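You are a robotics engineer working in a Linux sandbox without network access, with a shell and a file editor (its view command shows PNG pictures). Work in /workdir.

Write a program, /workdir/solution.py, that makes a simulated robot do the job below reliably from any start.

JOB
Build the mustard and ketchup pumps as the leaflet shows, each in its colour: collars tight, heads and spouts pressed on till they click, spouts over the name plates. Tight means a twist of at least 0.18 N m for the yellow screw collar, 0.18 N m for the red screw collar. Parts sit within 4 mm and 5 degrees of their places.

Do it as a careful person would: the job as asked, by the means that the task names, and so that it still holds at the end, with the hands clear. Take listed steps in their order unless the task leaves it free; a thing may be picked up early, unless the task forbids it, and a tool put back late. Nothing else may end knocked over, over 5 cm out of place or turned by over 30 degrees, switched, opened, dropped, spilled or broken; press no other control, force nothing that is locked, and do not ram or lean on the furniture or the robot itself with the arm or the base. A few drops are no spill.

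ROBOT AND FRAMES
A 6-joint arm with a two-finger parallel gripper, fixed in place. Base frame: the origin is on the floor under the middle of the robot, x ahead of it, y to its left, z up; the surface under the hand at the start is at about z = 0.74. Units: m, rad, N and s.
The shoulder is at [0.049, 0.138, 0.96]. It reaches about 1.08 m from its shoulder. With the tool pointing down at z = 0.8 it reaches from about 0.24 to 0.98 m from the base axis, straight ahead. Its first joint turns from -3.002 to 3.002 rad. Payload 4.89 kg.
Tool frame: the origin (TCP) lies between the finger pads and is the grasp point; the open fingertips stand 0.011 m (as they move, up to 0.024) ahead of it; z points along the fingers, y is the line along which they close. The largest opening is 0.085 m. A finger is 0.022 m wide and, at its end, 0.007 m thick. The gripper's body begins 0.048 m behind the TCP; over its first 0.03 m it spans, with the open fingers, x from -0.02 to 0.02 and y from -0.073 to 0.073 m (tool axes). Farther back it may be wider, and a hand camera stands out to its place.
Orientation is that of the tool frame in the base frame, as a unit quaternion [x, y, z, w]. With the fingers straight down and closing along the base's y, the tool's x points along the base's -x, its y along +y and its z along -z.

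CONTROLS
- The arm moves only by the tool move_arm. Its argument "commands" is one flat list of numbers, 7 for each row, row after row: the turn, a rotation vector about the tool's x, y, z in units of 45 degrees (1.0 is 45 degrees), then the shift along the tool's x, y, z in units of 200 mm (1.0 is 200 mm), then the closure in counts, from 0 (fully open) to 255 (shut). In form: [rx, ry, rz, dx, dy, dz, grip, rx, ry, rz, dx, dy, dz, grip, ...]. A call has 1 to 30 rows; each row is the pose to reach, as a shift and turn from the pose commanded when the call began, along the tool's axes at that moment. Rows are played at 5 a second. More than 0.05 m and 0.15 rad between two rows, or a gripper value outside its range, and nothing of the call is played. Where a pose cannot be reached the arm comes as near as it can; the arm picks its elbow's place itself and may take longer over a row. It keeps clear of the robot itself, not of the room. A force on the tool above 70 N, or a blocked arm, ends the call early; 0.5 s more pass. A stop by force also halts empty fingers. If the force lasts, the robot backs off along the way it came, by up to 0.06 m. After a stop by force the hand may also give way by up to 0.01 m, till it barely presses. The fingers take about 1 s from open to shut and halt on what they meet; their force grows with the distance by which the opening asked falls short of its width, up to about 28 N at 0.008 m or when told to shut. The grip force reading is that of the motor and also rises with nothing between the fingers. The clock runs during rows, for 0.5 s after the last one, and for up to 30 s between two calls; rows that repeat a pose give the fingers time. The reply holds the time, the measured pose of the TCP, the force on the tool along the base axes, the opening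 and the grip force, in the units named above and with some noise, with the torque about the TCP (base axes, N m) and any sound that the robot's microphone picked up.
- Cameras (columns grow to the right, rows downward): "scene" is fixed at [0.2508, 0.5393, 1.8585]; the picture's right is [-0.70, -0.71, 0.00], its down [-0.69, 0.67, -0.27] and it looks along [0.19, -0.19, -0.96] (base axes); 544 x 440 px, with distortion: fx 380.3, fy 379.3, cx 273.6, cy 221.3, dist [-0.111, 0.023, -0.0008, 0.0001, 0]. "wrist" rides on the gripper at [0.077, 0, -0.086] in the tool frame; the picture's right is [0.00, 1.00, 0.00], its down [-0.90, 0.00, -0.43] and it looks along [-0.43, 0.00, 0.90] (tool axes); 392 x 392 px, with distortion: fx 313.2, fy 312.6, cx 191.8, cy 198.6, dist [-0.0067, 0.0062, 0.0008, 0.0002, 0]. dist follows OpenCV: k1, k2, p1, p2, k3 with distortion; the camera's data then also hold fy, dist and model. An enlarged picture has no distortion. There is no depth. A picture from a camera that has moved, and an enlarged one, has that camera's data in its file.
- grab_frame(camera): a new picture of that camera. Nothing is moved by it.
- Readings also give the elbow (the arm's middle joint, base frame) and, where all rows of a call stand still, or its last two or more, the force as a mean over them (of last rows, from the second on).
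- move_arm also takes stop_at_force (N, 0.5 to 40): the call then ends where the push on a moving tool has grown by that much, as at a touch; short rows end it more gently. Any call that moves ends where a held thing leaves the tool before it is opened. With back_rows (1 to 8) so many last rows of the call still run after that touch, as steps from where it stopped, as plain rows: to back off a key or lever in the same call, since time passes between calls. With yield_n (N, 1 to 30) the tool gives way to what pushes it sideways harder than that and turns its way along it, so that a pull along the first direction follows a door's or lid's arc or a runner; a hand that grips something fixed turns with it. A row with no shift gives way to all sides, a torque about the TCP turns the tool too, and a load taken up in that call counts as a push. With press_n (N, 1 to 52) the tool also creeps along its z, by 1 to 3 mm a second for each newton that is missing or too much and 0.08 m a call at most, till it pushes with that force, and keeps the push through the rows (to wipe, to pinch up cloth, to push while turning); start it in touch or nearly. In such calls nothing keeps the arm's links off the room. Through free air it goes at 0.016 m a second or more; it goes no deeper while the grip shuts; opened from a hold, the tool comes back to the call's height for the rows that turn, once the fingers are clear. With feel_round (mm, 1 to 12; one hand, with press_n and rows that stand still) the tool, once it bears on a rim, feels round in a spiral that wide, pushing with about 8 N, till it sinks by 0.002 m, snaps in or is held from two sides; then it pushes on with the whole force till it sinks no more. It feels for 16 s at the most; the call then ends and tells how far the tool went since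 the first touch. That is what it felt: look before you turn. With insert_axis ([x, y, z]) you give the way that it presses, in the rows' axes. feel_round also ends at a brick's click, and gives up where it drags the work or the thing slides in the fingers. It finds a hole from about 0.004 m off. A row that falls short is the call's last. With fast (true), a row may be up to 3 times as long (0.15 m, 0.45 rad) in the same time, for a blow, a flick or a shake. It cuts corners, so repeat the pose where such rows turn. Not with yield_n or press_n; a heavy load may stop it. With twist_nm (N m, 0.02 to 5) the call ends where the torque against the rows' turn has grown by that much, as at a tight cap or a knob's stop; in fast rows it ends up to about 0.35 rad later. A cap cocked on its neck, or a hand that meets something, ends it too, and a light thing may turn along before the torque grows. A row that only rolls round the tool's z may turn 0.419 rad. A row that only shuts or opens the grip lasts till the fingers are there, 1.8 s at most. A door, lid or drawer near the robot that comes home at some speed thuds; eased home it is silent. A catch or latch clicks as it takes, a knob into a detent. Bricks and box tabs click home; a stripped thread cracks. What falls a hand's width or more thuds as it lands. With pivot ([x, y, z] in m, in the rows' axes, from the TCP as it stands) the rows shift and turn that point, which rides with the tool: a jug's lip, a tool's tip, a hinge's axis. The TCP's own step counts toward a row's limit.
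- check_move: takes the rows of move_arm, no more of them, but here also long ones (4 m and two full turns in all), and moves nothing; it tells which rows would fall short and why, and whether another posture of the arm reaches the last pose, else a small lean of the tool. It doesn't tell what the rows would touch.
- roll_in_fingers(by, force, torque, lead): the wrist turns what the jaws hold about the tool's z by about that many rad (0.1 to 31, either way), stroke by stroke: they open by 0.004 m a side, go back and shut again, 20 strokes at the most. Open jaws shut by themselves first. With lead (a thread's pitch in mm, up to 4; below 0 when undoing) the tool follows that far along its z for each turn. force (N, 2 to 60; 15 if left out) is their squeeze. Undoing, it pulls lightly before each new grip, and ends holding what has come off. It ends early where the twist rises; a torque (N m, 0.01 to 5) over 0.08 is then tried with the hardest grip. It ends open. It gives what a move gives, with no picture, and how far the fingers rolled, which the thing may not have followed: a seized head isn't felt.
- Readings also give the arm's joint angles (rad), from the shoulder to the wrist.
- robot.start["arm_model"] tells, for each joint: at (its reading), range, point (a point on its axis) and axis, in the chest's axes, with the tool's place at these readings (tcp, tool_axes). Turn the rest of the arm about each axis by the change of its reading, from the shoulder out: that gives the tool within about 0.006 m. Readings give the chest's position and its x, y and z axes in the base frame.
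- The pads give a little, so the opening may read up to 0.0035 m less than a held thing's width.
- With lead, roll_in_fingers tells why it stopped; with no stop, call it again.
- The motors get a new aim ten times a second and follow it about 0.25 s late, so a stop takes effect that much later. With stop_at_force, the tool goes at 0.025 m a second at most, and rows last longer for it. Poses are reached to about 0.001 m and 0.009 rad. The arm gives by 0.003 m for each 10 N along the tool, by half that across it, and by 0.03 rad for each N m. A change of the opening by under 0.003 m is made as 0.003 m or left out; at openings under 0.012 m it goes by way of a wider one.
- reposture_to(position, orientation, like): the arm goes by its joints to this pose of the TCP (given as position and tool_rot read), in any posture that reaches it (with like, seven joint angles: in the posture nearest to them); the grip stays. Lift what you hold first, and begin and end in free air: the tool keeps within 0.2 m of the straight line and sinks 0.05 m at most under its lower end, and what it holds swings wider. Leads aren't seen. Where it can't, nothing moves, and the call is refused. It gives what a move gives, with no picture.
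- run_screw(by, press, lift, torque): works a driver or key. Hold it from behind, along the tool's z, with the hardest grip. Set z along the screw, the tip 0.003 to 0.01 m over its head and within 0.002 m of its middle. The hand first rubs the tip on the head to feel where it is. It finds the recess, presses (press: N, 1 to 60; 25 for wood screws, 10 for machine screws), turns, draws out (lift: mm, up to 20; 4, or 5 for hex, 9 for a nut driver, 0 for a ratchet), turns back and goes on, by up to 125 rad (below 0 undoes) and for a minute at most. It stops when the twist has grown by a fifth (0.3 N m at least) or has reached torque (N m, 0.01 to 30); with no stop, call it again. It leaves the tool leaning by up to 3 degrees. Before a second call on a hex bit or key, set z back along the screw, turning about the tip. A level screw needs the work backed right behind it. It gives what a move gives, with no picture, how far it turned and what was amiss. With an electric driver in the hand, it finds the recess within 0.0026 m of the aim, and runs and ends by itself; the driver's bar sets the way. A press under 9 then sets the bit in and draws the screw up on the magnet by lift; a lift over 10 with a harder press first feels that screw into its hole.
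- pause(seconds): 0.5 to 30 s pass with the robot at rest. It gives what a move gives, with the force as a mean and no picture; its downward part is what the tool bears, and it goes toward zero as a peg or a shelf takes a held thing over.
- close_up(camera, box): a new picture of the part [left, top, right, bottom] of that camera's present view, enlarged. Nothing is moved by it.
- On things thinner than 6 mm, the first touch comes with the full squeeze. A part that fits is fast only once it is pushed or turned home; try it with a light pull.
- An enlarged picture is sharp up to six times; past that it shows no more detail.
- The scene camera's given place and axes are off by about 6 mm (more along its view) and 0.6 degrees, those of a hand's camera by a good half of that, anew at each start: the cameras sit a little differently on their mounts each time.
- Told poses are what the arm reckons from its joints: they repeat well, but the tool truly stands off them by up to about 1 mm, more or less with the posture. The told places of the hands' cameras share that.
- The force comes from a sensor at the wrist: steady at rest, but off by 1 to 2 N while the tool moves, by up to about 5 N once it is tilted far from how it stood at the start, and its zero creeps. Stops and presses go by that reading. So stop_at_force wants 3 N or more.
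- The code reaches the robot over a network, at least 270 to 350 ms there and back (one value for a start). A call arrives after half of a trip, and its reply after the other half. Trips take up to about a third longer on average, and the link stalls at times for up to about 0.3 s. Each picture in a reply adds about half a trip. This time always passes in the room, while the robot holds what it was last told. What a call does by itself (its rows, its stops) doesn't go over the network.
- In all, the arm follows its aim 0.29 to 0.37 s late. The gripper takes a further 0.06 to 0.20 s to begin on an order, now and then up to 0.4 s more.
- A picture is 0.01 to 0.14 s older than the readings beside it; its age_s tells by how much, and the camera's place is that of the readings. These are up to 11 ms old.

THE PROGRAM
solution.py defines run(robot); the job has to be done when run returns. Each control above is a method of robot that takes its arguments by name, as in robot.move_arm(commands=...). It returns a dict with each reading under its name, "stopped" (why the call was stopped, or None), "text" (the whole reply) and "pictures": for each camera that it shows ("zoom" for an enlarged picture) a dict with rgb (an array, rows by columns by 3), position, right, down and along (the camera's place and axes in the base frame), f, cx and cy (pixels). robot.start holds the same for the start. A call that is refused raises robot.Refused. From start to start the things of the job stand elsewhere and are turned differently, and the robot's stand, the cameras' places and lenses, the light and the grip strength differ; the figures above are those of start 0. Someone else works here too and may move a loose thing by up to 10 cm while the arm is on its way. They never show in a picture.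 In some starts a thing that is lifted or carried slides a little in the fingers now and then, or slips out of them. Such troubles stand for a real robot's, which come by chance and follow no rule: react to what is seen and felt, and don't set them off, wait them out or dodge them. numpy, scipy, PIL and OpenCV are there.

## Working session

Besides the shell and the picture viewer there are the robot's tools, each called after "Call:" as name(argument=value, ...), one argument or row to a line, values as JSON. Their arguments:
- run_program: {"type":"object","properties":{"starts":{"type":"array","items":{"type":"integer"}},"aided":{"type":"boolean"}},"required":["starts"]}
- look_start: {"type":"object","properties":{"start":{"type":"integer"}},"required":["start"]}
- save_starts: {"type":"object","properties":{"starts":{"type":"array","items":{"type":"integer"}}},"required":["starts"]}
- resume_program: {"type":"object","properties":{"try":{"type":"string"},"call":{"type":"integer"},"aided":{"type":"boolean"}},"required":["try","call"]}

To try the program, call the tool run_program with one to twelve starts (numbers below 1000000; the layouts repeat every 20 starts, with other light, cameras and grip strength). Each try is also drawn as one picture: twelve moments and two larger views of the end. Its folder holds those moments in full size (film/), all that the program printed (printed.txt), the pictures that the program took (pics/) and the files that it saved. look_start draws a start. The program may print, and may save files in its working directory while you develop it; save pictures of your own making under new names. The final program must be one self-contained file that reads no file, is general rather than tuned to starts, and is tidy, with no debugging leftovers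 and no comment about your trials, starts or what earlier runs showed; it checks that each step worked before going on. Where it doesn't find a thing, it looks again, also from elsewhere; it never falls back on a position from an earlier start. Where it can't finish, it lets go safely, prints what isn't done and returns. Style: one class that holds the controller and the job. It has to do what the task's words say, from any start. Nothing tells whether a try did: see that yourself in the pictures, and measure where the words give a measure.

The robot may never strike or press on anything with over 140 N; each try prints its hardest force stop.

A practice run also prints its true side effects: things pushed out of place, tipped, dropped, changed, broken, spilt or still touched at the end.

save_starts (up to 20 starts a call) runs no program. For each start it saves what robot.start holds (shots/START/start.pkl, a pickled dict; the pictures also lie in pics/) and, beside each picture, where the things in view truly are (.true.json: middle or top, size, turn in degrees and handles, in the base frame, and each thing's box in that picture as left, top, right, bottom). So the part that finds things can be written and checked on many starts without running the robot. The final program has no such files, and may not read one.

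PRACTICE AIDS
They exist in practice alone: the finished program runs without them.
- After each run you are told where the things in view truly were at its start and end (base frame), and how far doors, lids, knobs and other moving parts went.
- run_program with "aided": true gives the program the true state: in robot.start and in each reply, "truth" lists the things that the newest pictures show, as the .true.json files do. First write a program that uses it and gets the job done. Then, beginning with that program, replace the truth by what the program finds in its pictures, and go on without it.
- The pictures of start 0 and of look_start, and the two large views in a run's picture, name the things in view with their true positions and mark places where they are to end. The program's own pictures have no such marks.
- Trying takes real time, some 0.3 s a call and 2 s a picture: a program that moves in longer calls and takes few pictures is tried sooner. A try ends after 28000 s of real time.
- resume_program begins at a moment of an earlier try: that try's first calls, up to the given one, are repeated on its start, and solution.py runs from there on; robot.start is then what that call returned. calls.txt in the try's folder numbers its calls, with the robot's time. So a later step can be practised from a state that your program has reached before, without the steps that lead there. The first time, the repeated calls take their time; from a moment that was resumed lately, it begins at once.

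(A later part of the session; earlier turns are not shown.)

```bash
cd /workdir; ls; cat build.sh; cat src/a_head.py
```

```text
base.py
build.sh
dimfit.py
ex1.py
ex2.py
ex2b.py
ex3.py
ex4.py
ex5.py
ex6.py
final.py
fitdev.py
k.py
mont.py
mounts.pkl
pics
plantest.py
runs
shots
solution.py
src
src_old_head.py
start0
t1.py
t2.py
t3.py
t4.py
t5.py
tools.py
tr.py
v
cd /workdir; cat src/a_head.py src/b_see.py src/c_move.py src/d_job.py > final.py
if [ "$1" = final ]; then cp final.py solution.py; else cat final.py src/z_dev.py > solution.py; fi
python3 -m pyflakes final.py 2>/dev/null; python3 -c "import ast;ast.parse(open('/workdir/solution.py').read())"; wc -l final.py
"""Builds the mustard and ketchup pumps on their stand, guided by the wrist camera.

Shapes and grips are listed in mm, in each thing's own frame (origin in the middle of its foot,
z up). Everything else is in metres and radians; poses are 4 x 4 matrices in the base frame.
"""
from functools import lru_cache
from types import SimpleNamespace

import cv2
import numpy as np
from scipy.spatial.transform import Rotation

MM = 0.001
DEG = np.pi / 180
TABLE = 0.74
UP = np.array([0.0, 0.0, 1.0])
WORK_AREA = (0.16, -0.60, 1.16, 0.92)
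COLOURS = ('yellow', 'red')
PAINTS = ('yellow', 'red', 'wood', 'pale', 'table')

SHOULDER = np.array([0.06, 0.0, 0.96])
UPPER_ARM, FOREARM, SIDE_STEP, WRIST_LINK, HAND_LENGTH = 0.425, 0.392, 0.134, 0.1, 0.242
WIDEST = 85 * MM
DOWNWARD = np.diag([-1.0, 1.0, -1.0, 1.0])


# ---------------------------------------------------------------------------------- geometry

def pose(position=(0, 0, 0), turn=(0, 0, 0)):
    """A pose from a position and a rotation vector."""
    matrix = np.eye(4)
    matrix[:3, :3] = Rotation.from_rotvec(turn).as_matrix()
    matrix[:3, 3] = position
    return matrix


def yawed(angle):
    return pose(turn=(0, 0, angle))


def pitched(angle):
    return pose(turn=(0, angle, 0))


def lifted(frame, height):
    return pose((0, 0, height)) @ frame


def backed(tool, distance):
    return tool @ pose((0, 0, -distance))


def inverse(frame):
    return np.linalg.inv(frame)


def turn_of(frame):
    return Rotation.from_matrix(frame[..., :3, :3]).as_rotvec()


def yaw_of(frame):
    return np.arctan2(frame[1, 0], frame[0, 0])


def angle_between(a, b):
    return np.arccos(np.clip(np.sum(unit(a) * unit(b), axis=-1), -1, 1))


def unit(vectors):
    return vectors / np.maximum(np.linalg.norm(vectors, axis=-1, keepdims=True), 1e-9)


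def carried(frame, points):
    """Points of a frame (or of a stack of frames) in the coordinates of its parent."""
    return points @ np.swapaxes(frame[..., :3, :3], -1, -2) + frame[..., None, :3, 3]


def ring(z, diameter, y=0):
    """Points and tangents of a level circle."""
    angle = np.linspace(0, 2 * np.pi, int(20 + diameter), endpoint=False)
    cos, sin, zero = np.cos(angle), np.sin(angle), 0 * angle
    return np.c_[diameter / 2 * cos, y + diameter / 2 * sin, z + zero, -sin, cos, zero]


def line(start, end):
    """Points and tangents of a straight edge, short of its corners."""
    way = np.subtract(end, start)
    length = np.linalg.norm(way)
    along = np.linspace(3 / length, 1 - 3 / length, int(2.3 * np.sqrt(length)))
    return np.c_[start + along[:, None] * way, np.tile(way / length, (len(along), 1))]


def outline(*corners):
    return np.vstack([line(a, b) for a, b in zip(corners, corners[1:] + corners[:1])])


def oblong(z, width, length, x=0, y=0):
    return outline(*[(x + i * width / 2, y + j * length / 2, z)
                     for i, j in ((-1, -1), (1, -1), (1, 1), (-1, 1))])


def box(z0, z1, width, length, x=0, y=0, corner=0, paint=None):
    """An upright prism with rounded corners."""
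    return SimpleNamespace(middle=np.array([x, y, (z0 + z1) / 2]) * MM, corner=corner * MM,
                           half=np.array([width, length, z1 - z0]) / 2 * MM, paint=paint)


def drum(z0, z1, diameter, y=0, paint=None):
    return box(z0, z1, diameter, diameter, 0, y, diameter / 2, paint)


def skin(solids, spacing):
    """Points spread over the surfaces of some solids."""
    points = []
    for solid in solids:
        steps = [np.linspace(-1, 1, int(np.ceil(2 * half / spacing)) + 1) for half in solid.half]
        grid = np.stack(np.meshgrid(*steps), axis=-1).reshape(-1, 3)
        grid = grid[np.abs(grid).max(axis=1) == 1] * solid.half
        straight = solid.half - (solid.corner, solid.corner, 0)
        core = np.clip(grid, -straight, straight)
        bulge = np.minimum(np.linalg.norm(grid - core, axis=1, keepdims=True), solid.corner)
        points.append(solid.middle + core + unit(grid - core) * bulge)
    return np.vstack(points)


def distance_to(solids, frame, points):
    """Signed distance from points to the nearest of some solids."""
    local = (points - frame[:3, 3]) @ frame[:3, :3]
    nearest = np.inf
    for solid in solids:
        x, y, z = np.moveaxis(np.abs(local - solid.middle) - solid.half, -1, 0)
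        x, y = x + solid.corner, y + solid.corner
        side = np.hypot(x.clip(0), y.clip(0)) + np.minimum(np.maximum(x, y), 0) - solid.corner
        whole = np.hypot(side.clip(0), z.clip(0)) + np.minimum(np.maximum(side, z), 0)
        nearest = np.minimum(nearest, whole)
    return nearest


# ---------------------------------------------------------------------------------- the things

def shape(edges, solids, tubes=(), period=2 * np.pi):
    """Edges and the flanks of tubes show in pictures; solids hide, collide and bear paint.

    The period is the turn after which the shape looks the same (0 for a round one).
    """
    points = skin(solids, 8 * MM)
    low, high = points.min(axis=0), points.max(axis=0)
    return SimpleNamespace(edges=edges, solids=solids, tubes=tubes, period=period, skin=points,
                           middle=(low + high) / 2, radius=np.linalg.norm(high - low) / 2)


SHAPES = {
    'stand': shape(
        [oblong(62, 199.2, 127.7, 0, 25.6),
         oblong(62, 62.4, 101.9, -52, 25.6), oblong(62, 62.4, 101.9, 52, 25.6),
         oblong(10.7, 80.2, 39.1, -52, -64.1), oblong(10.7, 80.2, 39.1, 52, -64.1)],
        [box(0, 62, 199, 127.5, 0, 25.6, paint='pale'), box(0, 9, 200, 52, 0, -63.5),
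         box(9, 10.7, 80, 39, -52, -64.1, paint='yellow'),
         box(9, 10.7, 80, 39, 52, -64.1, paint='red')]),
    'leaflet': shape(
        [outline((-210, -96, 0), (210, -96, 0), (210, 0, 265), (-210, 0, 265))],
        [box(z, z + 33, 420, 180 - 0.7 * z, paint='pale') for z in range(0, 264, 33)]),
    'block': shape(
        [oblong(34, 219, 63)], [box(0, 34, 220, 64, paint='wood')], period=np.pi),
    'well': shape(
        [oblong(95, 56, 96), oblong(95, 51, 91)],
        [box(0, 95, 56, 96, corner=4, paint='pale')], period=np.pi),
    'plate': shape(
        [oblong(18, 57.8, 97.9), ring(18, 11.5, -32), ring(30, 32, 20), ring(30, 28, 20),
         ring(28.5, 25, 20)],
        [box(8, 18, 58, 98, paint='own'), box(0, 8, 48, 88, paint='own'), drum(18, 28, 33, 20)]),
    'barrel': shape(
        [ring(119, 30.5), ring(119, 23), ring(107.5, 32.6), ring(0, 24)],
        [drum(107.5, 116, 32.5, paint='pale'), drum(116, 119, 30.5, paint='pale'),
         drum(0, 107.5, 24)],
        [((0, 0, 3), (0, 0, 107), 24)], period=0),
    'plunger': shape(
        [ring(152, 5), ring(150, 10), ring(104, 17), ring(90, 17), ring(26, 17), ring(0, 17)],
        [drum(0, 26, 17, paint='own'), drum(26, 150, 10), drum(90, 104, 17, paint='own')],
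        [((0, 0, 104), (0, 0, 150), 10), ((0, 0, 26), (0, 0, 87), 10),
         ((0, 0, 0), (0, 0, 26), 17), ((0, 0, 90), (0, 0, 104), 17)], period=0),
    'collar': shape(
        [ring(24, 39.7), ring(24, 11.3), ring(22.2, 44), ring(0, 44)],
        [drum(0, 22, 44, paint='own'), drum(22, 24, 39.7, paint='own')],
        [((0, 0, 0), (0, 0, 22), 44)], period=0),
    'head': shape(
        [ring(23.2, 35.3), ring(13, 35.3), ring(0, 22)],
        [drum(13, 23, 35.3, paint='own'), drum(0, 13, 22, paint='own'),
         drum(23, 26, 25, paint='own')],
        [((0, 0, 13), (0, 0, 23), 35.3)], period=0),
    'spout': shape(
        [ring(25, 18), ring(49.5, 18)],
        [drum(25, 49.5, 18, paint='own'), drum(0, 72, 8.5), box(67.5, 76, 8.5, 44, 0, -22),
         box(54, 70, 8.5, 14, 0, -50)],
        [((0, 0, 25), (0, 0, 49.5), 18), ((0, -5, 71.7), (0, -43, 71.7), 8.6),
         ((0, -44, 68.5), (0, -53.5, 53), 8.6)]),
}

# Ways to take a part: the point between the pads, the width there, how far the fingertips pass
# that point, and the directions (degrees from the part's y) along which the fingers may close.
ALL_ROUND = range(0, 360, 15)
GRIPS = {
    'well': [((0, y, 85), 56, 11, (90, 270)) for y in (0, -14, 14)],
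    'plate': [((0, y, 13), 58, 4.5, (90, 270)) for y in (0, -14, 14)]
             + [((0, 20, 25), 33.5, 4.5, ALL_ROUND)],
    'barrel': [((0, 0, 113.5), 32.5, 4.5, ALL_ROUND)],
    'plunger': [((0, 0, 138), 10, 13, ALL_ROUND)],
    'collar': [((0, 0, 13), 44, 7, ALL_ROUND)],
    'head': [((0, 0, 18), 35.3, 9, ALL_ROUND)],
    'spout': [((0, 0, 41), 18, 8, (90, 270, 70, 110, 250, 290))],
}


def step(parent, mouth, seat, stroke, click=False):
    """A step of the leaflet: the part goes straight down at the mouth of its parent.

    The seat is the height of its foot over the table, the stroke how far above that it begins.
    """
    return SimpleNamespace(parent=parent, mouth=np.array(mouth) * MM, seat=TABLE + seat * MM,
                           stroke=stroke * MM, click=click)


STEPS = {
    'well': step('stand', (52, 25.6, 62), 10, 62),
    'plate': step('well', (0, 0, 95), 97, 18),
    'barrel': step('plate', (0, 20, 30), 19, 118),
    'plunger': step('barrel', (0, 0, 119), 23, 125),
    'collar': step('plunger', (0, 0, 152), 124.5, 60),
    'head': step('plunger', (0, 0, 152), 163, 22, click=True),
    'spout': step('plate', (0, -32, 18), 91, 34, click=True),
}
TIGHT_COLLAR_SEAT = TABLE + 118 * MM
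TIGHT_TWIST, THREAD_PITCH = 0.35, 3
BLOCK_HOLES = {'plunger': [(0, 0, 6)], 'spout': [(-80, 0, 9), (80, 0, 9)]}


def finger_reach(opening):
    """How far the fingertips stand ahead of the TCP."""
    return np.interp(opening / MM, (18, 32, 45, 58, 72, 85), (24.1, 23.4, 21.8, 19.5, 16, 10.9)) * MM


def fingers(opening):
    """The solids of both fingers and their links, in the tool frame."""
    tip, half = finger_reach(opening) / MM, opening / MM / 2
    return [solid for side in (-1, 1) for solid in (
        box(tip - 40, tip, 22, 7, y=side * (half + 3.5)),
        box(tip - 44, tip - 6, 22, 14, y=side * (half + 7)),
        box(tip - 62, tip - 40, 30, 36, y=side * (half + 16)))]


@lru_cache
def hand_skin(opening):
    """Points on the fingers, the gripper's body, the wrist and the camera."""
    body = [box(-100, finger_reach(opening) / MM - 62, 42, 126 + 26 * opening / WIDEST),
            drum(-300, -100, 80), box(-124, -83, 36, 36, x=85), box(-130, -105, 34, 20, x=54),
            box(-125, -85, 24, 40, x=-45)]
    return np.vstack([skin(fingers(opening), 11 * MM), skin(body, 18 * MM)])


def arm_at(tools):
    """For a stack of tool poses: which are in reach, the last joint, and balls along the arm."""
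    x_axis, y_axis, z_axis, position = np.moveaxis(tools[:, :3], -1, 0)
    wrist = position - HAND_LENGTH * z_axis - SHOULDER
    span = np.hypot(wrist[:, 0], wrist[:, 1]).clip(SIDE_STEP)
    heading = np.arctan2(wrist[:, 1], wrist[:, 0]) - np.arcsin(SIDE_STEP / span)
    ahead = np.c_[np.cos(heading), np.sin(heading), 0 * heading]
    left = np.cross(UP, ahead)
    link = unit(np.cross(z_axis, left))
    fore_end = wrist - SIDE_STEP * left - WRIST_LINK * link
    out, height = np.sum(fore_end * ahead, axis=1), fore_end[:, 2]
    cos = (out ** 2 + height ** 2 - UPPER_ARM ** 2 - FOREARM ** 2) / (2 * UPPER_ARM * FOREARM)
    bend = np.arccos(cos.clip(-1, 1))
    lean = np.arctan2(out, height) - np.arctan2(FOREARM * np.sin(bend), UPPER_ARM + FOREARM * cos)
    elbow = UPPER_ARM * (np.sin(lean)[:, None] * ahead + np.cos(lean)[:, None] * UP)
    roll = np.arctan2(np.sum(link * y_axis, axis=1), -np.sum(link * x_axis, axis=1))
    in_reach = (bend > 0.25) & (bend < 2.55) & (np.abs(roll) < 2.85) & (out > 0.08)
    bones = ((SIDE_STEP * left, elbow + SIDE_STEP * left, 0.062), (elbow, fore_end, 0.05),
             (fore_end - 0.02 * left, fore_end + 0.16 * left, 0.045),
             (wrist - 0.13 * link, wrist + 0.02 * link, 0.045))
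    along = np.linspace(0, 1, 12)[:, None]
    balls = np.concatenate([a[:, None] + along * (b - a)[:, None] for a, b, _ in bones], axis=1)
    return SimpleNamespace(in_reach=in_reach, roll=roll, balls=SHOULDER + balls,
                           radii=np.repeat([radius for *_, radius in bones], len(along)))


def paint_of(rgb):
    """Which pixels have which of the paints, one channel for each."""
    hue, saturation, _ = cv2.split(cv2.cvtColor(rgb.astype(np.float32), cv2.COLOR_RGB2HSV))
    greenish = (hue > 100) & (hue < 200) & (saturation > 0.1)
    return np.dstack([(hue > 36) & (hue < 72) & (saturation > 0.33),
                      ((hue < 18) | (hue > 340)) & (saturation > 0.25),
                      (hue > 20) & (hue < 48) & (saturation > 0.28) & (saturation < 0.66),
                      (saturation < 0.33) & ~greenish, greenish]).astype(np.float32)
```

```bash
cd /workdir; cat src/b_see.py
```

```text
class PumpBuilder:
    """The arm's controller and the job."""

    def __init__(self, robot):
        self.robot = robot
        self.things = []
        self.pumps = {colour: {} for colour in COLOURS}
        self.table = None
        self.held = None
        self.hold = None
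        self.mount_error = np.eye(4)
        self.tries = np.random.default_rng(0).normal(size=(1500, 12))
        self.tries[0] = 0
        self.note(robot.start)
        self.lens = self.view_from(robot.start['pictures']['wrist'])
        self.mount = inverse(self.tool) @ self.lens.camera
        self.aperture = WIDEST
        self.aim = self.tool

    def note(self, reply):
        self.tool = pose(reply['position'], Rotation.from_quat(reply['tool_rot']).as_rotvec())
        self.opening = reply['grip_width']
        if self.held:
            self.held.pose = self.tool @ inverse(self.hold.tool)
        return reply

    # ------------------------------------------------------------------------------ pictures

    def view_from(self, picture):
        axes = np.c_[picture['right'], picture['down'], picture['along']]
        return SimpleNamespace(
            image=cv2.GaussianBlur(picture['rgb'].astype(np.float32), (0, 0), 0.8),
            paint=paint_of(cv2.blur(picture['rgb'], (3, 3))),
            camera=pose(picture['position'], Rotation.from_matrix(axes).as_rotvec()),
            focal=np.array([picture['f'], picture.get('fy', picture['f'])]),
            centre=np.array([picture['cx'], picture['cy']]),
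            dist=picture.get('dist', np.zeros(5)), tool=self.tool, opening=self.opening)

    def photo(self, *things):
        """A picture from the wrist, enlarged on some things or else whole."""
        self.note(self.robot.pause(seconds=0.5))
        if not things:
            return self.view_from(self.robot.grab_frame(camera='wrist')['pictures']['wrist'])
        self.lens.camera = self.tool @ self.mount
        points = np.vstack([carried(t.pose, SHAPES[t.kind].skin) for t in things])
        size = self.lens.image.shape[0]
        pixels = self.project(self.lens, points).clip(0, size)
        low, high = pixels.min(axis=0), pixels.max(axis=0)
        half = int(np.clip((high - low).max() / 2 + 25, 50, size / 2))
        u, v = np.clip((low + high) / 2, half, size - half).astype(int).tolist()
        reply = self.robot.close_up(camera='wrist', box=[u - half, v - half, u + half, v + half])
        return self.view_from(reply['pictures']['zoom'])

    def camera_of(self, view):
        return view.camera @ self.mount_error

    def project(self, view, points):
        camera = self.camera_of(view)
        local = (points - camera[:3, 3]) @ camera[:3, :3]
        flat = local[..., :2] / local[..., 2:].clip(1e-3)
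        k1, k2, p1, p2, k3 = view.dist
        r2 = np.sum(flat ** 2, axis=-1, keepdims=True).clip(0, 2)
        scale = 1 + r2 * (k1 + r2 * (k2 + r2 * k3)) + 2 * (flat @ (p2, p1))[..., None]
        return ((flat * scale + r2 * (p2, p1)) * view.focal + view.centre).astype(np.float32)

    def sample(self, view, layers, points):
        pixels = self.project(view, points).reshape(len(points), -1, 2)
        values = cv2.remap(layers, pixels, None, cv2.INTER_LINEAR, borderMode=cv2.BORDER_REPLICATE)
        return values.reshape(*points.shape[:-1], -1)

    @staticmethod
    def unhidden(points, eye, hiders):
        """Which points no solid hides from the eye; hiders are (solids, frame, margin)."""
        sight = unit(eye - points)[:, None] * np.geomspace(2 * MM, 0.2, 30)[:, None]
        free = np.ones(len(points), bool)
        for solids, frame, margin in hiders:
            free &= distance_to(solids, frame, points[:, None] + sight).min(axis=1) > margin
        return free

    def visible(self, thing, view, points):
        """Which of a thing's points a picture shows."""
        hiders = [(SHAPES[thing.kind].solids, thing.pose, -0.4 * MM),
                  (fingers(view.opening), view.tool, 0.5 * MM)]
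        hiders += [(SHAPES[other.kind].solids, other.pose, -0.4 * MM) for other in self.things
                   if other is not thing and self.gap(thing, other) < 0.1]
        pixels = self.project(view, points)
        shown = np.all((pixels > 4) & (pixels < np.array(view.image.shape[1::-1]) - 5), axis=1)
        if shown.any():
            shown[shown] = self.unhidden(points[shown], self.camera_of(view)[:3, 3], hiders)
        return shown

    @staticmethod
    def middle(thing):
        return carried(thing.pose, SHAPES[thing.kind].middle[None])[0]

    def gap(self, one, other):
        """The room between the balls that enclose two things."""
        return (np.linalg.norm(self.middle(one) - self.middle(other))
                - SHAPES[one.kind].radius - SHAPES[other.kind].radius)

    @staticmethod
    def contour(thing, eye):
        """Points and tangents of a thing's edges and flanks, as seen from the eye."""
        form = SHAPES[thing.kind]
        curves = list(form.edges)
        for start, end, diameter in form.tubes:
            axis = unit(np.subtract(end, start))
            toward = (eye - thing.pose[:3, 3]) @ thing.pose[:3, :3] / MM - start
            toward -= axis * (toward @ axis)
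            sin = diameter / 2 / max(np.linalg.norm(toward), diameter)
            for cos in np.sqrt(1 - sin ** 2) * np.array([-1, 1]):
                flank = diameter / 2 * (cos * np.cross(axis, unit(toward)) + sin * unit(toward))
                curves.append(line(start + flank, end + flank))
        curves = np.vstack(curves)
        points = carried(thing.pose, curves[:, :3] * MM)
        tangents = curves[:, 3:] @ thing.pose[:3, :3].T
        broadside = np.linalg.norm(np.cross(unit(eye - points), tangents), axis=1) > 0.2
        return points[broadside], tangents[broadside]

    def edges_near(self, view, points, tangents, normals, reach):
        """Offsets and strengths of the clearest edges across each point of a contour."""
        pixel = np.linalg.norm(points - view.camera[:3, 3], axis=1).mean() / view.focal[0]
        step = max(pixel / 2, reach / 80)
        across = np.arange(-int(reach / step) - 8, int(reach / step) + 9) * step
        along = np.linspace(-1, 1, 5) * max(0.6 * MM, 1.5 * pixel)
        grid = (points[:, None, None] + across[:, None, None] * normals[:, None, None]
                + along[:, None] * tangents[:, None, None])
        profile = self.sample(view, view.image, grid).mean(axis=2)
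        slope = np.linalg.norm(profile[:, 2:] - profile[:, :-2], axis=2) * max(pixel / step, 1) / 2
        before, here, after = slope[:, :-2], slope[:, 1:-1], slope[:, 2:]
        summit = ((after - before) / (2 * here - before - after).clip(1e-6)).clip(-1, 1) / 2
        rival = cv2.dilate(here, np.ones((1, 2 * int(4 * pixel / step) + 1), np.uint8))
        strength = ((here > before) & (here >= after)) * here ** 2 / (here ** 2 + 9)
        strength *= np.sqrt(here / rival.clip(1e-6))
        best = np.argsort(-strength, axis=1)[:, :8]
        return (np.take_along_axis(across[2:-2] + step * summit, best, axis=1),
                np.take_along_axis(strength, best, axis=1), np.full(len(points), pixel))

    def fit(self, thing, views, spread, pivot=None, mount_spread=(0,) * 6):
        """Moves a thing's pose onto the edges in some pictures; tells how well it matches.

        The spreads are the expected errors (mm and degrees) of the thing, along and about the
        axes of the pivot, and of the camera on its mount.
        """
        pivot = pose(thing.pose[:3, 3]) if pivot is None else pivot
        spread = np.r_[spread, mount_spread] * np.tile(np.repeat([MM, DEG], 3), 2)
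        extent = max(spread[:3].max(), spread[3:6].max() * SHAPES[thing.kind].radius, spread[6:9].max())
        moved, match, scatter = np.zeros(12), 0.0, 1.0
        while scatter * extent > 0.2 * MM:
            rows = []
            for view in views:
                camera = self.camera_of(view)
                points, tangents = self.contour(thing, camera[:3, 3])
                shown = self.visible(thing, view, points)
                if shown.sum() < 8:
                    continue
                points, tangents = points[shown], tangents[shown]
                normals = unit(np.cross(camera[:3, 3] - points, tangents))
                slopes = [sign * vectors @ frame[:3, :3] for sign, frame in ((1, pivot), (-1, camera))
                          for vectors in (normals, np.cross(points - frame[:3, 3], normals))]
                reach = 3 * scatter * extent + 1 * MM
                rows.append((np.hstack(slopes) * spread,
                             *self.edges_near(view, points, tangents, normals, reach)))
            if not rows:
                return 0.0
            step, match = self.align(*map(np.concatenate, zip(*rows)), moved, scatter, extent)
            moved += step
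            step = step * spread
            shifted = pivot @ pose(step[:3], step[3:6])
            thing.pose = shifted @ inverse(pivot) @ thing.pose
            pivot = shifted
            self.mount_error = self.mount_error @ pose(step[6:9], step[9:])
            scatter *= 0.55
        return match

    def align(self, slopes, offsets, strengths, pixels, moved, scatter, extent):
        """The step, in spreads, that best lays a contour on edges: searched, then solved."""
        blur = np.maximum(max(0.4 * scatter * extent, 0.25 * MM), 0.6 * pixels)[:, None]

        def pull(shift, some=slice(None)):
            miss = (shift[..., None] - offsets[some]) / blur[some]
            return strengths[some] * np.exp(-0.5 * miss ** 2)

        some = slice(None, None, 1 + len(slopes) // 160)
        tries = self.tries * scatter
        merit = pull(tries @ slopes[some].T, some).max(axis=2).mean(axis=1)
        step = tries[np.argmax(merit - 0.004 * np.sum((moved + tries) ** 2, axis=1))]
        for _ in range(4):
            pulls = pull(slopes @ step)
            wanted = np.take_along_axis(offsets, pulls.argmax(axis=1)[:, None], axis=1)[:, 0]
            weighted = slopes.T * pulls.max(axis=1) / (1.2 * MM) ** 2
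            step = np.linalg.solve(weighted @ slopes + np.eye(12), weighted @ wanted - moved)
        return step, pull(slopes @ step).max(axis=1).mean()

    @staticmethod
    def spots(thing):
        """Points on a thing's painted surfaces, by the channel of their paint."""
        spots = {}
        for solid in SHAPES[thing.kind].solids:
            if solid.paint:
                channel = PAINTS.index(thing.colour if solid.paint == 'own' else solid.paint)
                points = skin([solid], max(4 * MM, solid.half.max() / 6))
                spots.setdefault(channel, []).append(carried(thing.pose, points))
        return {channel: np.vstack(points) for channel, points in spots.items()}

    def paint_match(self, thing, views):
        """The share of a thing's visible surface that has the paint it should."""
        hits = [np.zeros(1)]
        for channel, points in self.spots(thing).items():
            for view in views:
                shown = points[self.visible(thing, view, points)]
                if len(shown):
                    hits.append(self.sample(view, view.paint, shown)[:, channel])
        return np.concatenate(hits).mean()

    def chart(self, views, corner, cells, cell, level):
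        """The edges (as doubled angles) and the paints that pictures show on a level plane."""
        total = np.zeros((cells[1], cells[0], len(PAINTS) + 3), np.float32)
        plane = np.array([[cell, 0, corner[0]], [0, cell, corner[1]], [0, 0, level], [0, 0, 1]])
        for view in views:
            camera = self.camera_of(view)
            free = np.ones(view.image.shape[:2], np.float32)
            hiders = [(solid, view.tool) for solid in fingers(view.opening)]
            hiders += [(solid, t.pose) for t in self.things for solid in SHAPES[t.kind].solids]
            for solid, frame in hiders:
                points = carried(frame, skin([solid], max(solid.corner, solid.half.max() / 2)))
                if points[:, 2].max() > level + 5 * MM:
                    points[:, 2] = points[:, 2].clip(level)
                    pixels = self.project(view, points).clip(-3000, 3000).astype(np.int32)
                    cv2.fillConvexPoly(free, cv2.convexHull(pixels), 0)
            lens = np.c_[np.diag(np.r_[view.focal, 0])[:, :2], np.r_[view.centre, 1]]
            warp = lens @ inverse(camera)[:3] @ plane
            soft = cv2.GaussianBlur(view.image, (0, 0), 0.4 * cell * view.focal[0] / (camera[2, 3] - level))
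            image, paint, free = (
                cv2.warpPerspective(layer, warp, cells, flags=cv2.INTER_LINEAR | cv2.WARP_INVERSE_MAP)
                for layer in (soft, view.paint, free))
            dx, dy = (cv2.Sobel(image, -1, *order, scale=1 / 8) for order in ((1, 0), (0, 1)))
            xx, yy, xy = (np.einsum('ijk,ijk->ij', *pair) for pair in ((dx, dx), (dy, dy), (dx, dy)))
            edges = np.dstack([yy - xx, -2 * xy]) / (xx + yy + 60)[..., None]
            total += np.dstack([edges, paint, free]) * cv2.erode(free, None)[..., None]
        return np.ascontiguousarray(np.moveaxis(total[..., :-1] / total[..., -1:].clip(0.5), -1, 0))

    def stencil(self, thing):
        """A thing from straight above: its edge points with their directions, and its spots."""
        eye = thing.pose[:3, 3] + 5 * UP
        hiders = [(SHAPES[thing.kind].solids, thing.pose, -0.4 * MM)]
        points, tangents = self.contour(thing, eye)
        shown = self.unhidden(points, eye, hiders)
        groups = {None: np.c_[points, np.arctan2(tangents[:, 1], tangents[:, 0])][shown]}
        for channel, points in self.spots(thing).items():
            inside = distance_to(hiders[0][0], thing.pose, points - 3 * MM * UP) < -1 * MM
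            shown = self.unhidden(points, eye, hiders) & inside
            groups[channel] = np.c_[points, 0 * shown][shown]
        for key, rows in groups.items():
            rows[:, 2] = TABLE + np.round((rows[:, 2] - TABLE) / (3 * MM)) * 3 * MM
            levels, counts = np.unique(rows[:, 2], return_counts=True)
            rows = rows[np.isin(rows[:, 2], levels[np.argsort(-counts, kind='stable')[:3]])]
            most = 70 if key is None else 24
            groups[key] = rows[np.linspace(0, len(rows) - 1, min(most, len(rows))).astype(int)]
        return {key: rows for key, rows in groups.items() if len(rows)}

    def candidates(self, thing, views, area, period):
        """The likeliest poses in an area for a thing that rests as its pose says."""
        radius = SHAPES[thing.kind].radius
        cell = np.clip(radius / 24, 2 * MM, 5 * MM)
        rim = int(1.5 * radius / cell) + 2
        corner = np.array(area[:2])
        width, height = ((area[2:] - corner) / cell).astype(int).tolist()
        stencil = self.stencil(thing)
        charts = {level: self.chart(views, corner - rim * cell, (width + 2 * rim, height + 2 * rim),
                                    cell, level)
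                  for level in np.unique(np.vstack(list(stencil.values()))[:, 2])}
        best, best_yaw = np.zeros((2, height, width), np.float32)
        for yaw in np.arange(0, max(period, 1e-6), min(1.6 * cell / radius, 0.15)):
            score = np.ones_like(best)
            for channel, rows in stencil.items():
                total = np.zeros_like(best)
                places = np.round(carried(yawed(yaw), rows[:, :3])[:, :2] / cell).astype(int) + rim
                for (x, y), (level, angle) in zip(places, rows[:, 2:]):
                    window = charts[level][:, y:y + height, x:x + width]
                    if channel is None:
                        total += window[0] * np.float32(np.cos(2 * (angle + yaw)))
                        total += window[1] * np.float32(np.sin(2 * (angle + yaw)))
                    else:
                        total += window[2 + channel]
                power = 1 if channel is None else 1 / (len(stencil) - 1)
                score *= (total.clip(0) / len(rows)) ** power
            best_yaw[score > best] = yaw
            best = np.maximum(best, score)
        peaks = np.argwhere((best == cv2.dilate(best, np.ones((9, 9)))) & (best > 0.08))
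        return sorted(((best[y, x], pose((*(corner + cell * np.array([x, y])), 0), (0, 0, best_yaw[y, x]))
                        @ thing.pose) for y, x in peaks), key=lambda found: -found[0])

    def overlaps(self, thing, but=None):
        points = carried(thing.pose, SHAPES[thing.kind].skin)
        for other in self.things:
            if other is not thing and other is not but and self.gap(thing, other) < 0:
                if np.mean(distance_to(SHAPES[other.kind].solids, other.pose, points) < 0) > 0.1:
                    return True
        return False

    def outline_table(self, views):
        """The outline of the table's top, as a convex polygon."""
        cell, corner = 8 * MM, np.array(WORK_AREA[:2]) - 0.2
        green = self.chart(views, corner, (175, 240), cell, TABLE)[2 + PAINTS.index('table')] > 0.6
        green = cv2.morphologyEx(green.astype(np.uint8), cv2.MORPH_OPEN, np.ones((5, 5)))
        if green.sum() < 2000:
            raise RuntimeError('the table was not found')
        return (corner + cell * cv2.convexHull(cv2.findNonZero(green))).astype(np.float32)

    def on_table(self, thing):
        return cv2.pointPolygonTest(self.table, tuple(self.middle(thing)[:2]), True) > -0.01

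    def find(self, kind, colour, views, area=WORK_AREA):
        """Looks for a thing standing on the table; gives its pose or None."""
        resting = SimpleNamespace(kind=kind, colour=colour, pose=pose((0, 0, TABLE)))
        found = []
        for score, frame in self.candidates(resting, views, area, SHAPES[kind].period):
            thing = SimpleNamespace(kind=kind, colour=colour, pose=frame)
            if len(found) < 8 and self.on_table(thing) and not self.overlaps(thing):
                thing.merit = score * self.paint_match(thing, views)
                found.append(thing)
        found = sorted(found, key=lambda thing: -thing.merit)[:3]
        for thing in found:
            thing.merit *= self.fit(thing, views, (3, 3, 0, 0, 0, 2))
        self.found = found
        best = max(found, key=lambda thing: thing.merit, default=None)
        least = 0.03 if kind == 'stand' else 0.09
        return best.pose if best and best.merit > least else None

    def find_in_block(self, kind, colour, views):
        """Looks for a plunger or a spout in the holes of the drying blocks."""
        found = []
        for block in (thing for thing in self.things if thing.kind == 'block'):
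            for hole in BLOCK_HOLES[kind]:
                for yaw in (0, np.pi) if SHAPES[kind].period else (0,):
                    frame = block.pose @ pose(np.array(hole) * MM, (0, 0, yaw))
                    thing = SimpleNamespace(kind=kind, colour=colour, pose=frame)
                    paint = self.paint_match(thing, views)
                    if paint > 0.3 and not self.overlaps(thing, but=block):
                        thing.merit = paint * self.fit(thing, views, (1, 1, 0, 1, 1, 4))
                        found.append(thing)
        self.found = found
        best = max(found, key=lambda thing: thing.merit, default=None)
        return best.pose if best and best.merit > 0.15 else None
```

```bash
cd /workdir; cat src/c_move.py; cat src/z_dev.py
```

```text
    # ------------------------------------------------------------------------------ moving

    @staticmethod
    def between(start, goal, shares):
        """Poses along a straight way on which the last joint keeps off its limits."""
        roll = np.diff(arm_at(np.array([start, goal])).roll)[0]
        swing = turn_of(inverse(start) @ goal @ yawed(-roll))
        poses = np.array([start @ pose(turn=share * swing) @ yawed(share * roll) for share in shares])
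        poses[:, :3, 3] = start[:3, 3] + shares[:, None] * (goal - start)[:3, 3]
        return poses, np.linalg.norm(swing) + abs(roll)

    def way(self, start, goal, shift, turn):
        """Poses from start to goal, in steps of at most that shift and turn."""
        _, angle = self.between(start, goal, np.ones(1))
        count = int(max(np.linalg.norm((goal - start)[:3, 3]) / shift, angle / turn)) + 1
        return self.between(start, goal, np.arange(1, count + 1) / count)[0]

    def play(self, poses, **options):
        """One call of the arm through some poses, with the grip as it is asked to be."""
        strained = np.linalg.norm((self.aim - self.tool)[:3, 3]) > 2.5 * MM
        steps = inverse(self.aim if strained else self.tool) @ poses
        closure = round(255 * (1 - self.aperture / WIDEST))
        rows = np.c_[turn_of(steps) / (45 * DEG), steps[:, :3, 3] / 0.2, np.full(len(steps), closure)]
        reply = self.note(self.robot.move_arm(commands=rows.ravel().tolist(), **options))
        fell_short = 'out of reach' in reply['text']
        guarded = options and not reply['stopped'] and not fell_short
        self.aim = poses[-1] if guarded else self.tool
        if self.held and self.opening < self.hold.width - 6 * MM:
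            self.lose('it slipped out of the fingers')
        if reply['stopped'] and self.held and 'force' not in reply['stopped']:
            self.lose(reply['stopped'])
        if fell_short or (reply['stopped'] and not options):
            raise RuntimeError(f"the arm did not get there ({reply['stopped']})")
        return reply

    def lose(self, why):
        part, self.held = self.held, None
        part.lost = True
        raise RuntimeError(f'the {part.kind} was lost: {why}')

    def move(self, goal, force=None):
        """Moves the tool straight to a pose; with a force, slowly and only up to that touch."""
        options = {'stop_at_force': force} if force else {}
        shift = 5 * MM if force else 30 * MM if self.held else 42 * MM
        poses = self.way(self.tool, goal, shift, 0.13)
        for chunk in np.array_split(poses, 1 + len(poses) // (30 if force else 22)):
            reply = self.play(chunk, **options)
            if reply['stopped']:
                break
        return reply

    def settle(self, goal):
        """Moves to a pose and takes out what error is left."""
        for _ in range(3):
            self.move(goal)
            error = inverse(goal) @ self.tool
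            if np.linalg.norm(error[:3, 3]) < 0.5 * MM and np.linalg.norm(turn_of(error)) < 0.005:
                break

    def set_grip(self, aperture):
        self.aperture = min(aperture, WIDEST)
        return self.play(self.tool[None])

    def clearance(self, tools, opening, laden=False, close_to=()):
        """The least room round the arm, the hand and its load at each pose; -1 out of reach.

        The fingertips may come closer to the table and to the things that they work on.
        """
        arm = arm_at(tools)
        hand = hand_skin(round(opening, 3))
        slack = 8 * MM * (hand[:, 2] > finger_reach(opening) - 16 * MM)
        if laden:
            hand = np.vstack([hand, carried(inverse(self.hold.tool), SHAPES[self.held.kind].skin)])
        points = np.concatenate([carried(tools, hand), arm.balls], axis=1)
        radii = np.broadcast_to(np.r_[np.zeros(len(hand)), arm.radii], points.shape[:2])
        slack = np.broadcast_to(np.pad(slack, (0, points.shape[1] - len(slack))), radii.shape)
        room = points[..., 2] - TABLE - radii + slack
        for thing in self.things:
            if thing is not self.held:
                form = SHAPES[thing.kind]
                near = np.linalg.norm(points - self.middle(thing), axis=2) - radii < form.radius + 0.03
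                gaps = distance_to(form.solids, thing.pose, points[near]) - radii[near]
                if any(thing is other for other in close_to):
                    gaps += slack[near]
                room[near] = np.minimum(room[near], gaps)
        return np.where(arm.in_reach, room.min(axis=1).clip(max=0.03), -1)

    def raised(self, tool, height):
        """The pose lifted till all in the hand is above a height, and drawn in as reach needs."""
        points = hand_skin(round(self.opening, 3))
        if self.held:
            points = np.vstack([points, carried(inverse(self.hold.tool), SHAPES[self.held.kind].skin)])
        tool = lifted(tool, max(0, height - carried(tool, points)[:, 2].min()))
        inward = unit((SHOULDER - tool[:3, 3]) * (1, 1, 0))
        options = np.array([pose(inward * way) @ tool for way in np.arange(0, 0.25, 0.01)])
        return options[np.argmax(arm_at(options).in_reach)]

    def travel(self, goal):
        """Goes to a pose over the things on the table, by the lowest way that is clear."""
        routes = []
        for height in TABLE + np.array([0.17, 0.21, 0.25, 0.29, 0.33]):
            stops = [self.tool, self.raised(self.tool, height), self.raised(goal, height), goal]
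            poses = np.vstack([self.way(a, b, 15 * MM, 0.12) for a, b in zip(stops, stops[1:])])
            room = self.clearance(poses, self.opening, laden=bool(self.held))
            routes.append((room.min(), stops))
            if room.min() >= min(20 * MM, room[0] - MM, room[-1] - MM) and room.min() > 0:
                break
        room, stops = max(routes, key=lambda route: route[0])
        if room <= 0:
            raise RuntimeError('no clear way was found')
        for before, stop in zip(stops, stops[1:]):
            if not np.allclose(before, stop, atol=1e-4):
                self.move(stop)

    def viewpoint(self, target, heading, pitch, distance):
        """The tool pose from which the camera looks at a point."""
        ahead = pose(turn=np.full(3, 120 * DEG / np.sqrt(3)))
        camera = pose(target) @ yawed(heading) @ pitched(pitch) @ ahead @ pose((0, 0, -distance))
        return camera @ inverse(self.mount)

    def look_at(self, target, turn, pitch, distance, lowest, *things):
        """Takes a picture of a point, as nearly from the given side as the arm can; or None."""
        heading = np.arctan2(*(target - SHOULDER)[1::-1])
        options = np.array([self.viewpoint(target, heading + share * turn * DEG,
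                                           (pitch + change) * DEG, distance + farther)
                            for share in (1, 0.6, 0) for change in (0, -7, 7, -14, -21, -28)
                            for farther in (0, 0.05, 0.1)])
        usable = (self.clearance(options, self.opening) > 0.025) & (options[:, 2, 3] > lowest)
        if not usable.any():
            return None
        self.travel(options[np.argmax(usable)])
        return self.photo(*things)


# ======== development logger (not part of the final program)
import pickle, time, traceback, os
np.set_printoptions(precision=2, suppress=True, linewidth=200)
def _vec(M): return np.r_[M[:3, 3] * 1000, turn_of(M) / DEG]
def _tpose(t):
    T = pose((t['centre'][0], t['centre'][1], t['foot_top_z'][0]), (0, 0, t['yaw'] * DEG))
    return T @ pose((0, 0.024, 0)) if 'spout' in t['name'] else T
class _Spy:
    def __init__(s, robot, log): s.r = robot; s.start = robot.start; s.Refused = robot.Refused; s.n = 0; s.t = 0; s.truth = robot.start.get('truth', []); s.log = log; s.seen = {}
    def __getattr__(s, name):
        def call(**kw):
            s.n += 1; r = getattr(s.r, name)(**kw); s.t = r.get('t', s.t); s.last = r
            if r.get('truth'):
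                s.truth = r['truth']
                for t in s.truth: s.seen[(t['name'], round(t['centre'][0], 2), round(t['centre'][1], 2))] = t
            if name == 'roll_in_fingers': s.log('   roll', r['text'].replace('\n', ' | ')[-900:])
            elif r.get('stopped') or r.get('heard') or 'out of reach' in r.get('text', ''):
                s.log('   reply', name, 'stopped:', r.get('stopped'), 'heard:', r.get('heard'), 'F', r.get('contact_force'), 'p', r.get('position'), 'w', r.get('grip_width'), 'OUT' if 'out of reach' in r['text'] else '')
            return r
        return call
class Dev(PumpBuilder):
    def __init__(s, robot):
        s.f = open('log.txt', 'w'); s.t0 = time.time(); s.rec = []; s.pics = []; s.quiet = 0
        super().__init__(_Spy(robot, s.log))
    def log(s, *a): print(f'[{s.robot.n} {s.robot.t:.0f}s {time.time() - s.t0:.0f}r]', *a, file=s.f, flush=True)
    def view_from(s, p):
        v = super().view_from(p); v.id = len(s.pics)
        s.pics.append(dict(pic={**p, 'rgb': cv2.imencode('.png', p['rgb'])[1]}, tool=s.tool, opening=s.opening, truth=s.robot.truth, call=s.robot.n)); return v
    def err(s, t, L=None):
        L = [u for u in (L or s.robot.truth) if u['name'].endswith(t.kind) and (t.colour is None or u['name'].startswith(t.colour))]
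        if not L: return ''
        c = s.middle(t); u = min(L, key=lambda u: np.linalg.norm(u['centre'] - c)); p = np.degrees(SHAPES[t.kind].period) or 1e-6
        return f"truth_err {(c - u['centre']) * 1000} yaw {(np.degrees(yaw_of(t.pose)) - u['yaw'] + p / 2) % p - p / 2:.1f} tilt {angle_between(t.pose[:3, 2], UP) / DEG:.1f}/{u['tilt']}"
    def fit(s, t, views, spread, pivot=None, **kw):
        b = t.pose.copy(); m = super().fit(t, views, spread, pivot, **kw)
        if not s.quiet:
            ax = np.eye(3) if pivot is None else pivot[:3, :3]; o = b[:3, 3] if pivot is None else pivot[:3, 3]; D = t.pose @ inverse(b)
            s.log(f'  fit {t.kind} v{views[0].id} m={m:.2f} paint={s.paint_match(t, views):.2f}', 'hand' if pivot is not None else '', 'd', (carried(D, o[None])[0] - o) @ ax * 1000, turn_of(D) @ ax / DEG, s.err(t), _vec(s.mount_error) if kw else '')
            s.rec.append(dict(kind=t.kind, colour=t.colour, before=b, after=t.pose.copy(), views=[v.id for v in views], spread=spread, pivot=pivot, match=m, mount=s.mount_error.copy(), things=[(o.kind, o.colour, o.pose.copy()) for o in s.things if o is not t]))
        return m
    def detect(s, kind, colour, views, *a, **kw):
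        s.quiet += 1
        try: r = super().detect(kind, colour, views, *a, **kw)
        finally: s.quiet -= 1
        s.log(' detect', kind, colour, len(views), [round(float(t.merit), 2) for t in s.found], None if r is None else (r[:3, 3], s.err(SimpleNamespace(kind=kind, colour=colour, pose=r), list(s.robot.seen.values()))))
        return r
    def do_step(s, kind, colour): s.log('STEP', kind, colour); super().do_step(kind, colour)
    def choose_hold(s, part, colour):
        h = super().choose_hold(part, colour); T = part.pose @ h.tool
        s.log(f' hold cost {h.cost:.2f} centre', h.centre * 1000, f'tilt {angle_between(T[:3, 2], -UP) / DEG:.0f} roll {arm_at(T[None]).roll[0]:.2f} at', T[:3, 3].round(3).tolist()); return h
    def insert(s, colour, offset):
        p = s.held; r = super().insert(colour, offset); s.log(' insert', r, np.array(offset) * 1000, f'dz {(p.pose[2, 3] - STEPS[p.kind].seat) * 1000:.1f} w {s.opening * 1000:.1f}'); return r
    def back_off(s): s.log('TROUBLE', traceback.format_exc().strip().split('\n')[-1]); super().back_off()
def run(robot):
    d = Dev(robot)
    try: d.run()
    except Exception: d.log(traceback.format_exc()); print(traceback.format_exc()[-600:])
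    finally: d.log('END'); pickle.dump(dict(pics=d.pics, rec=d.rec), open('rec.pkl', 'wb'))
```

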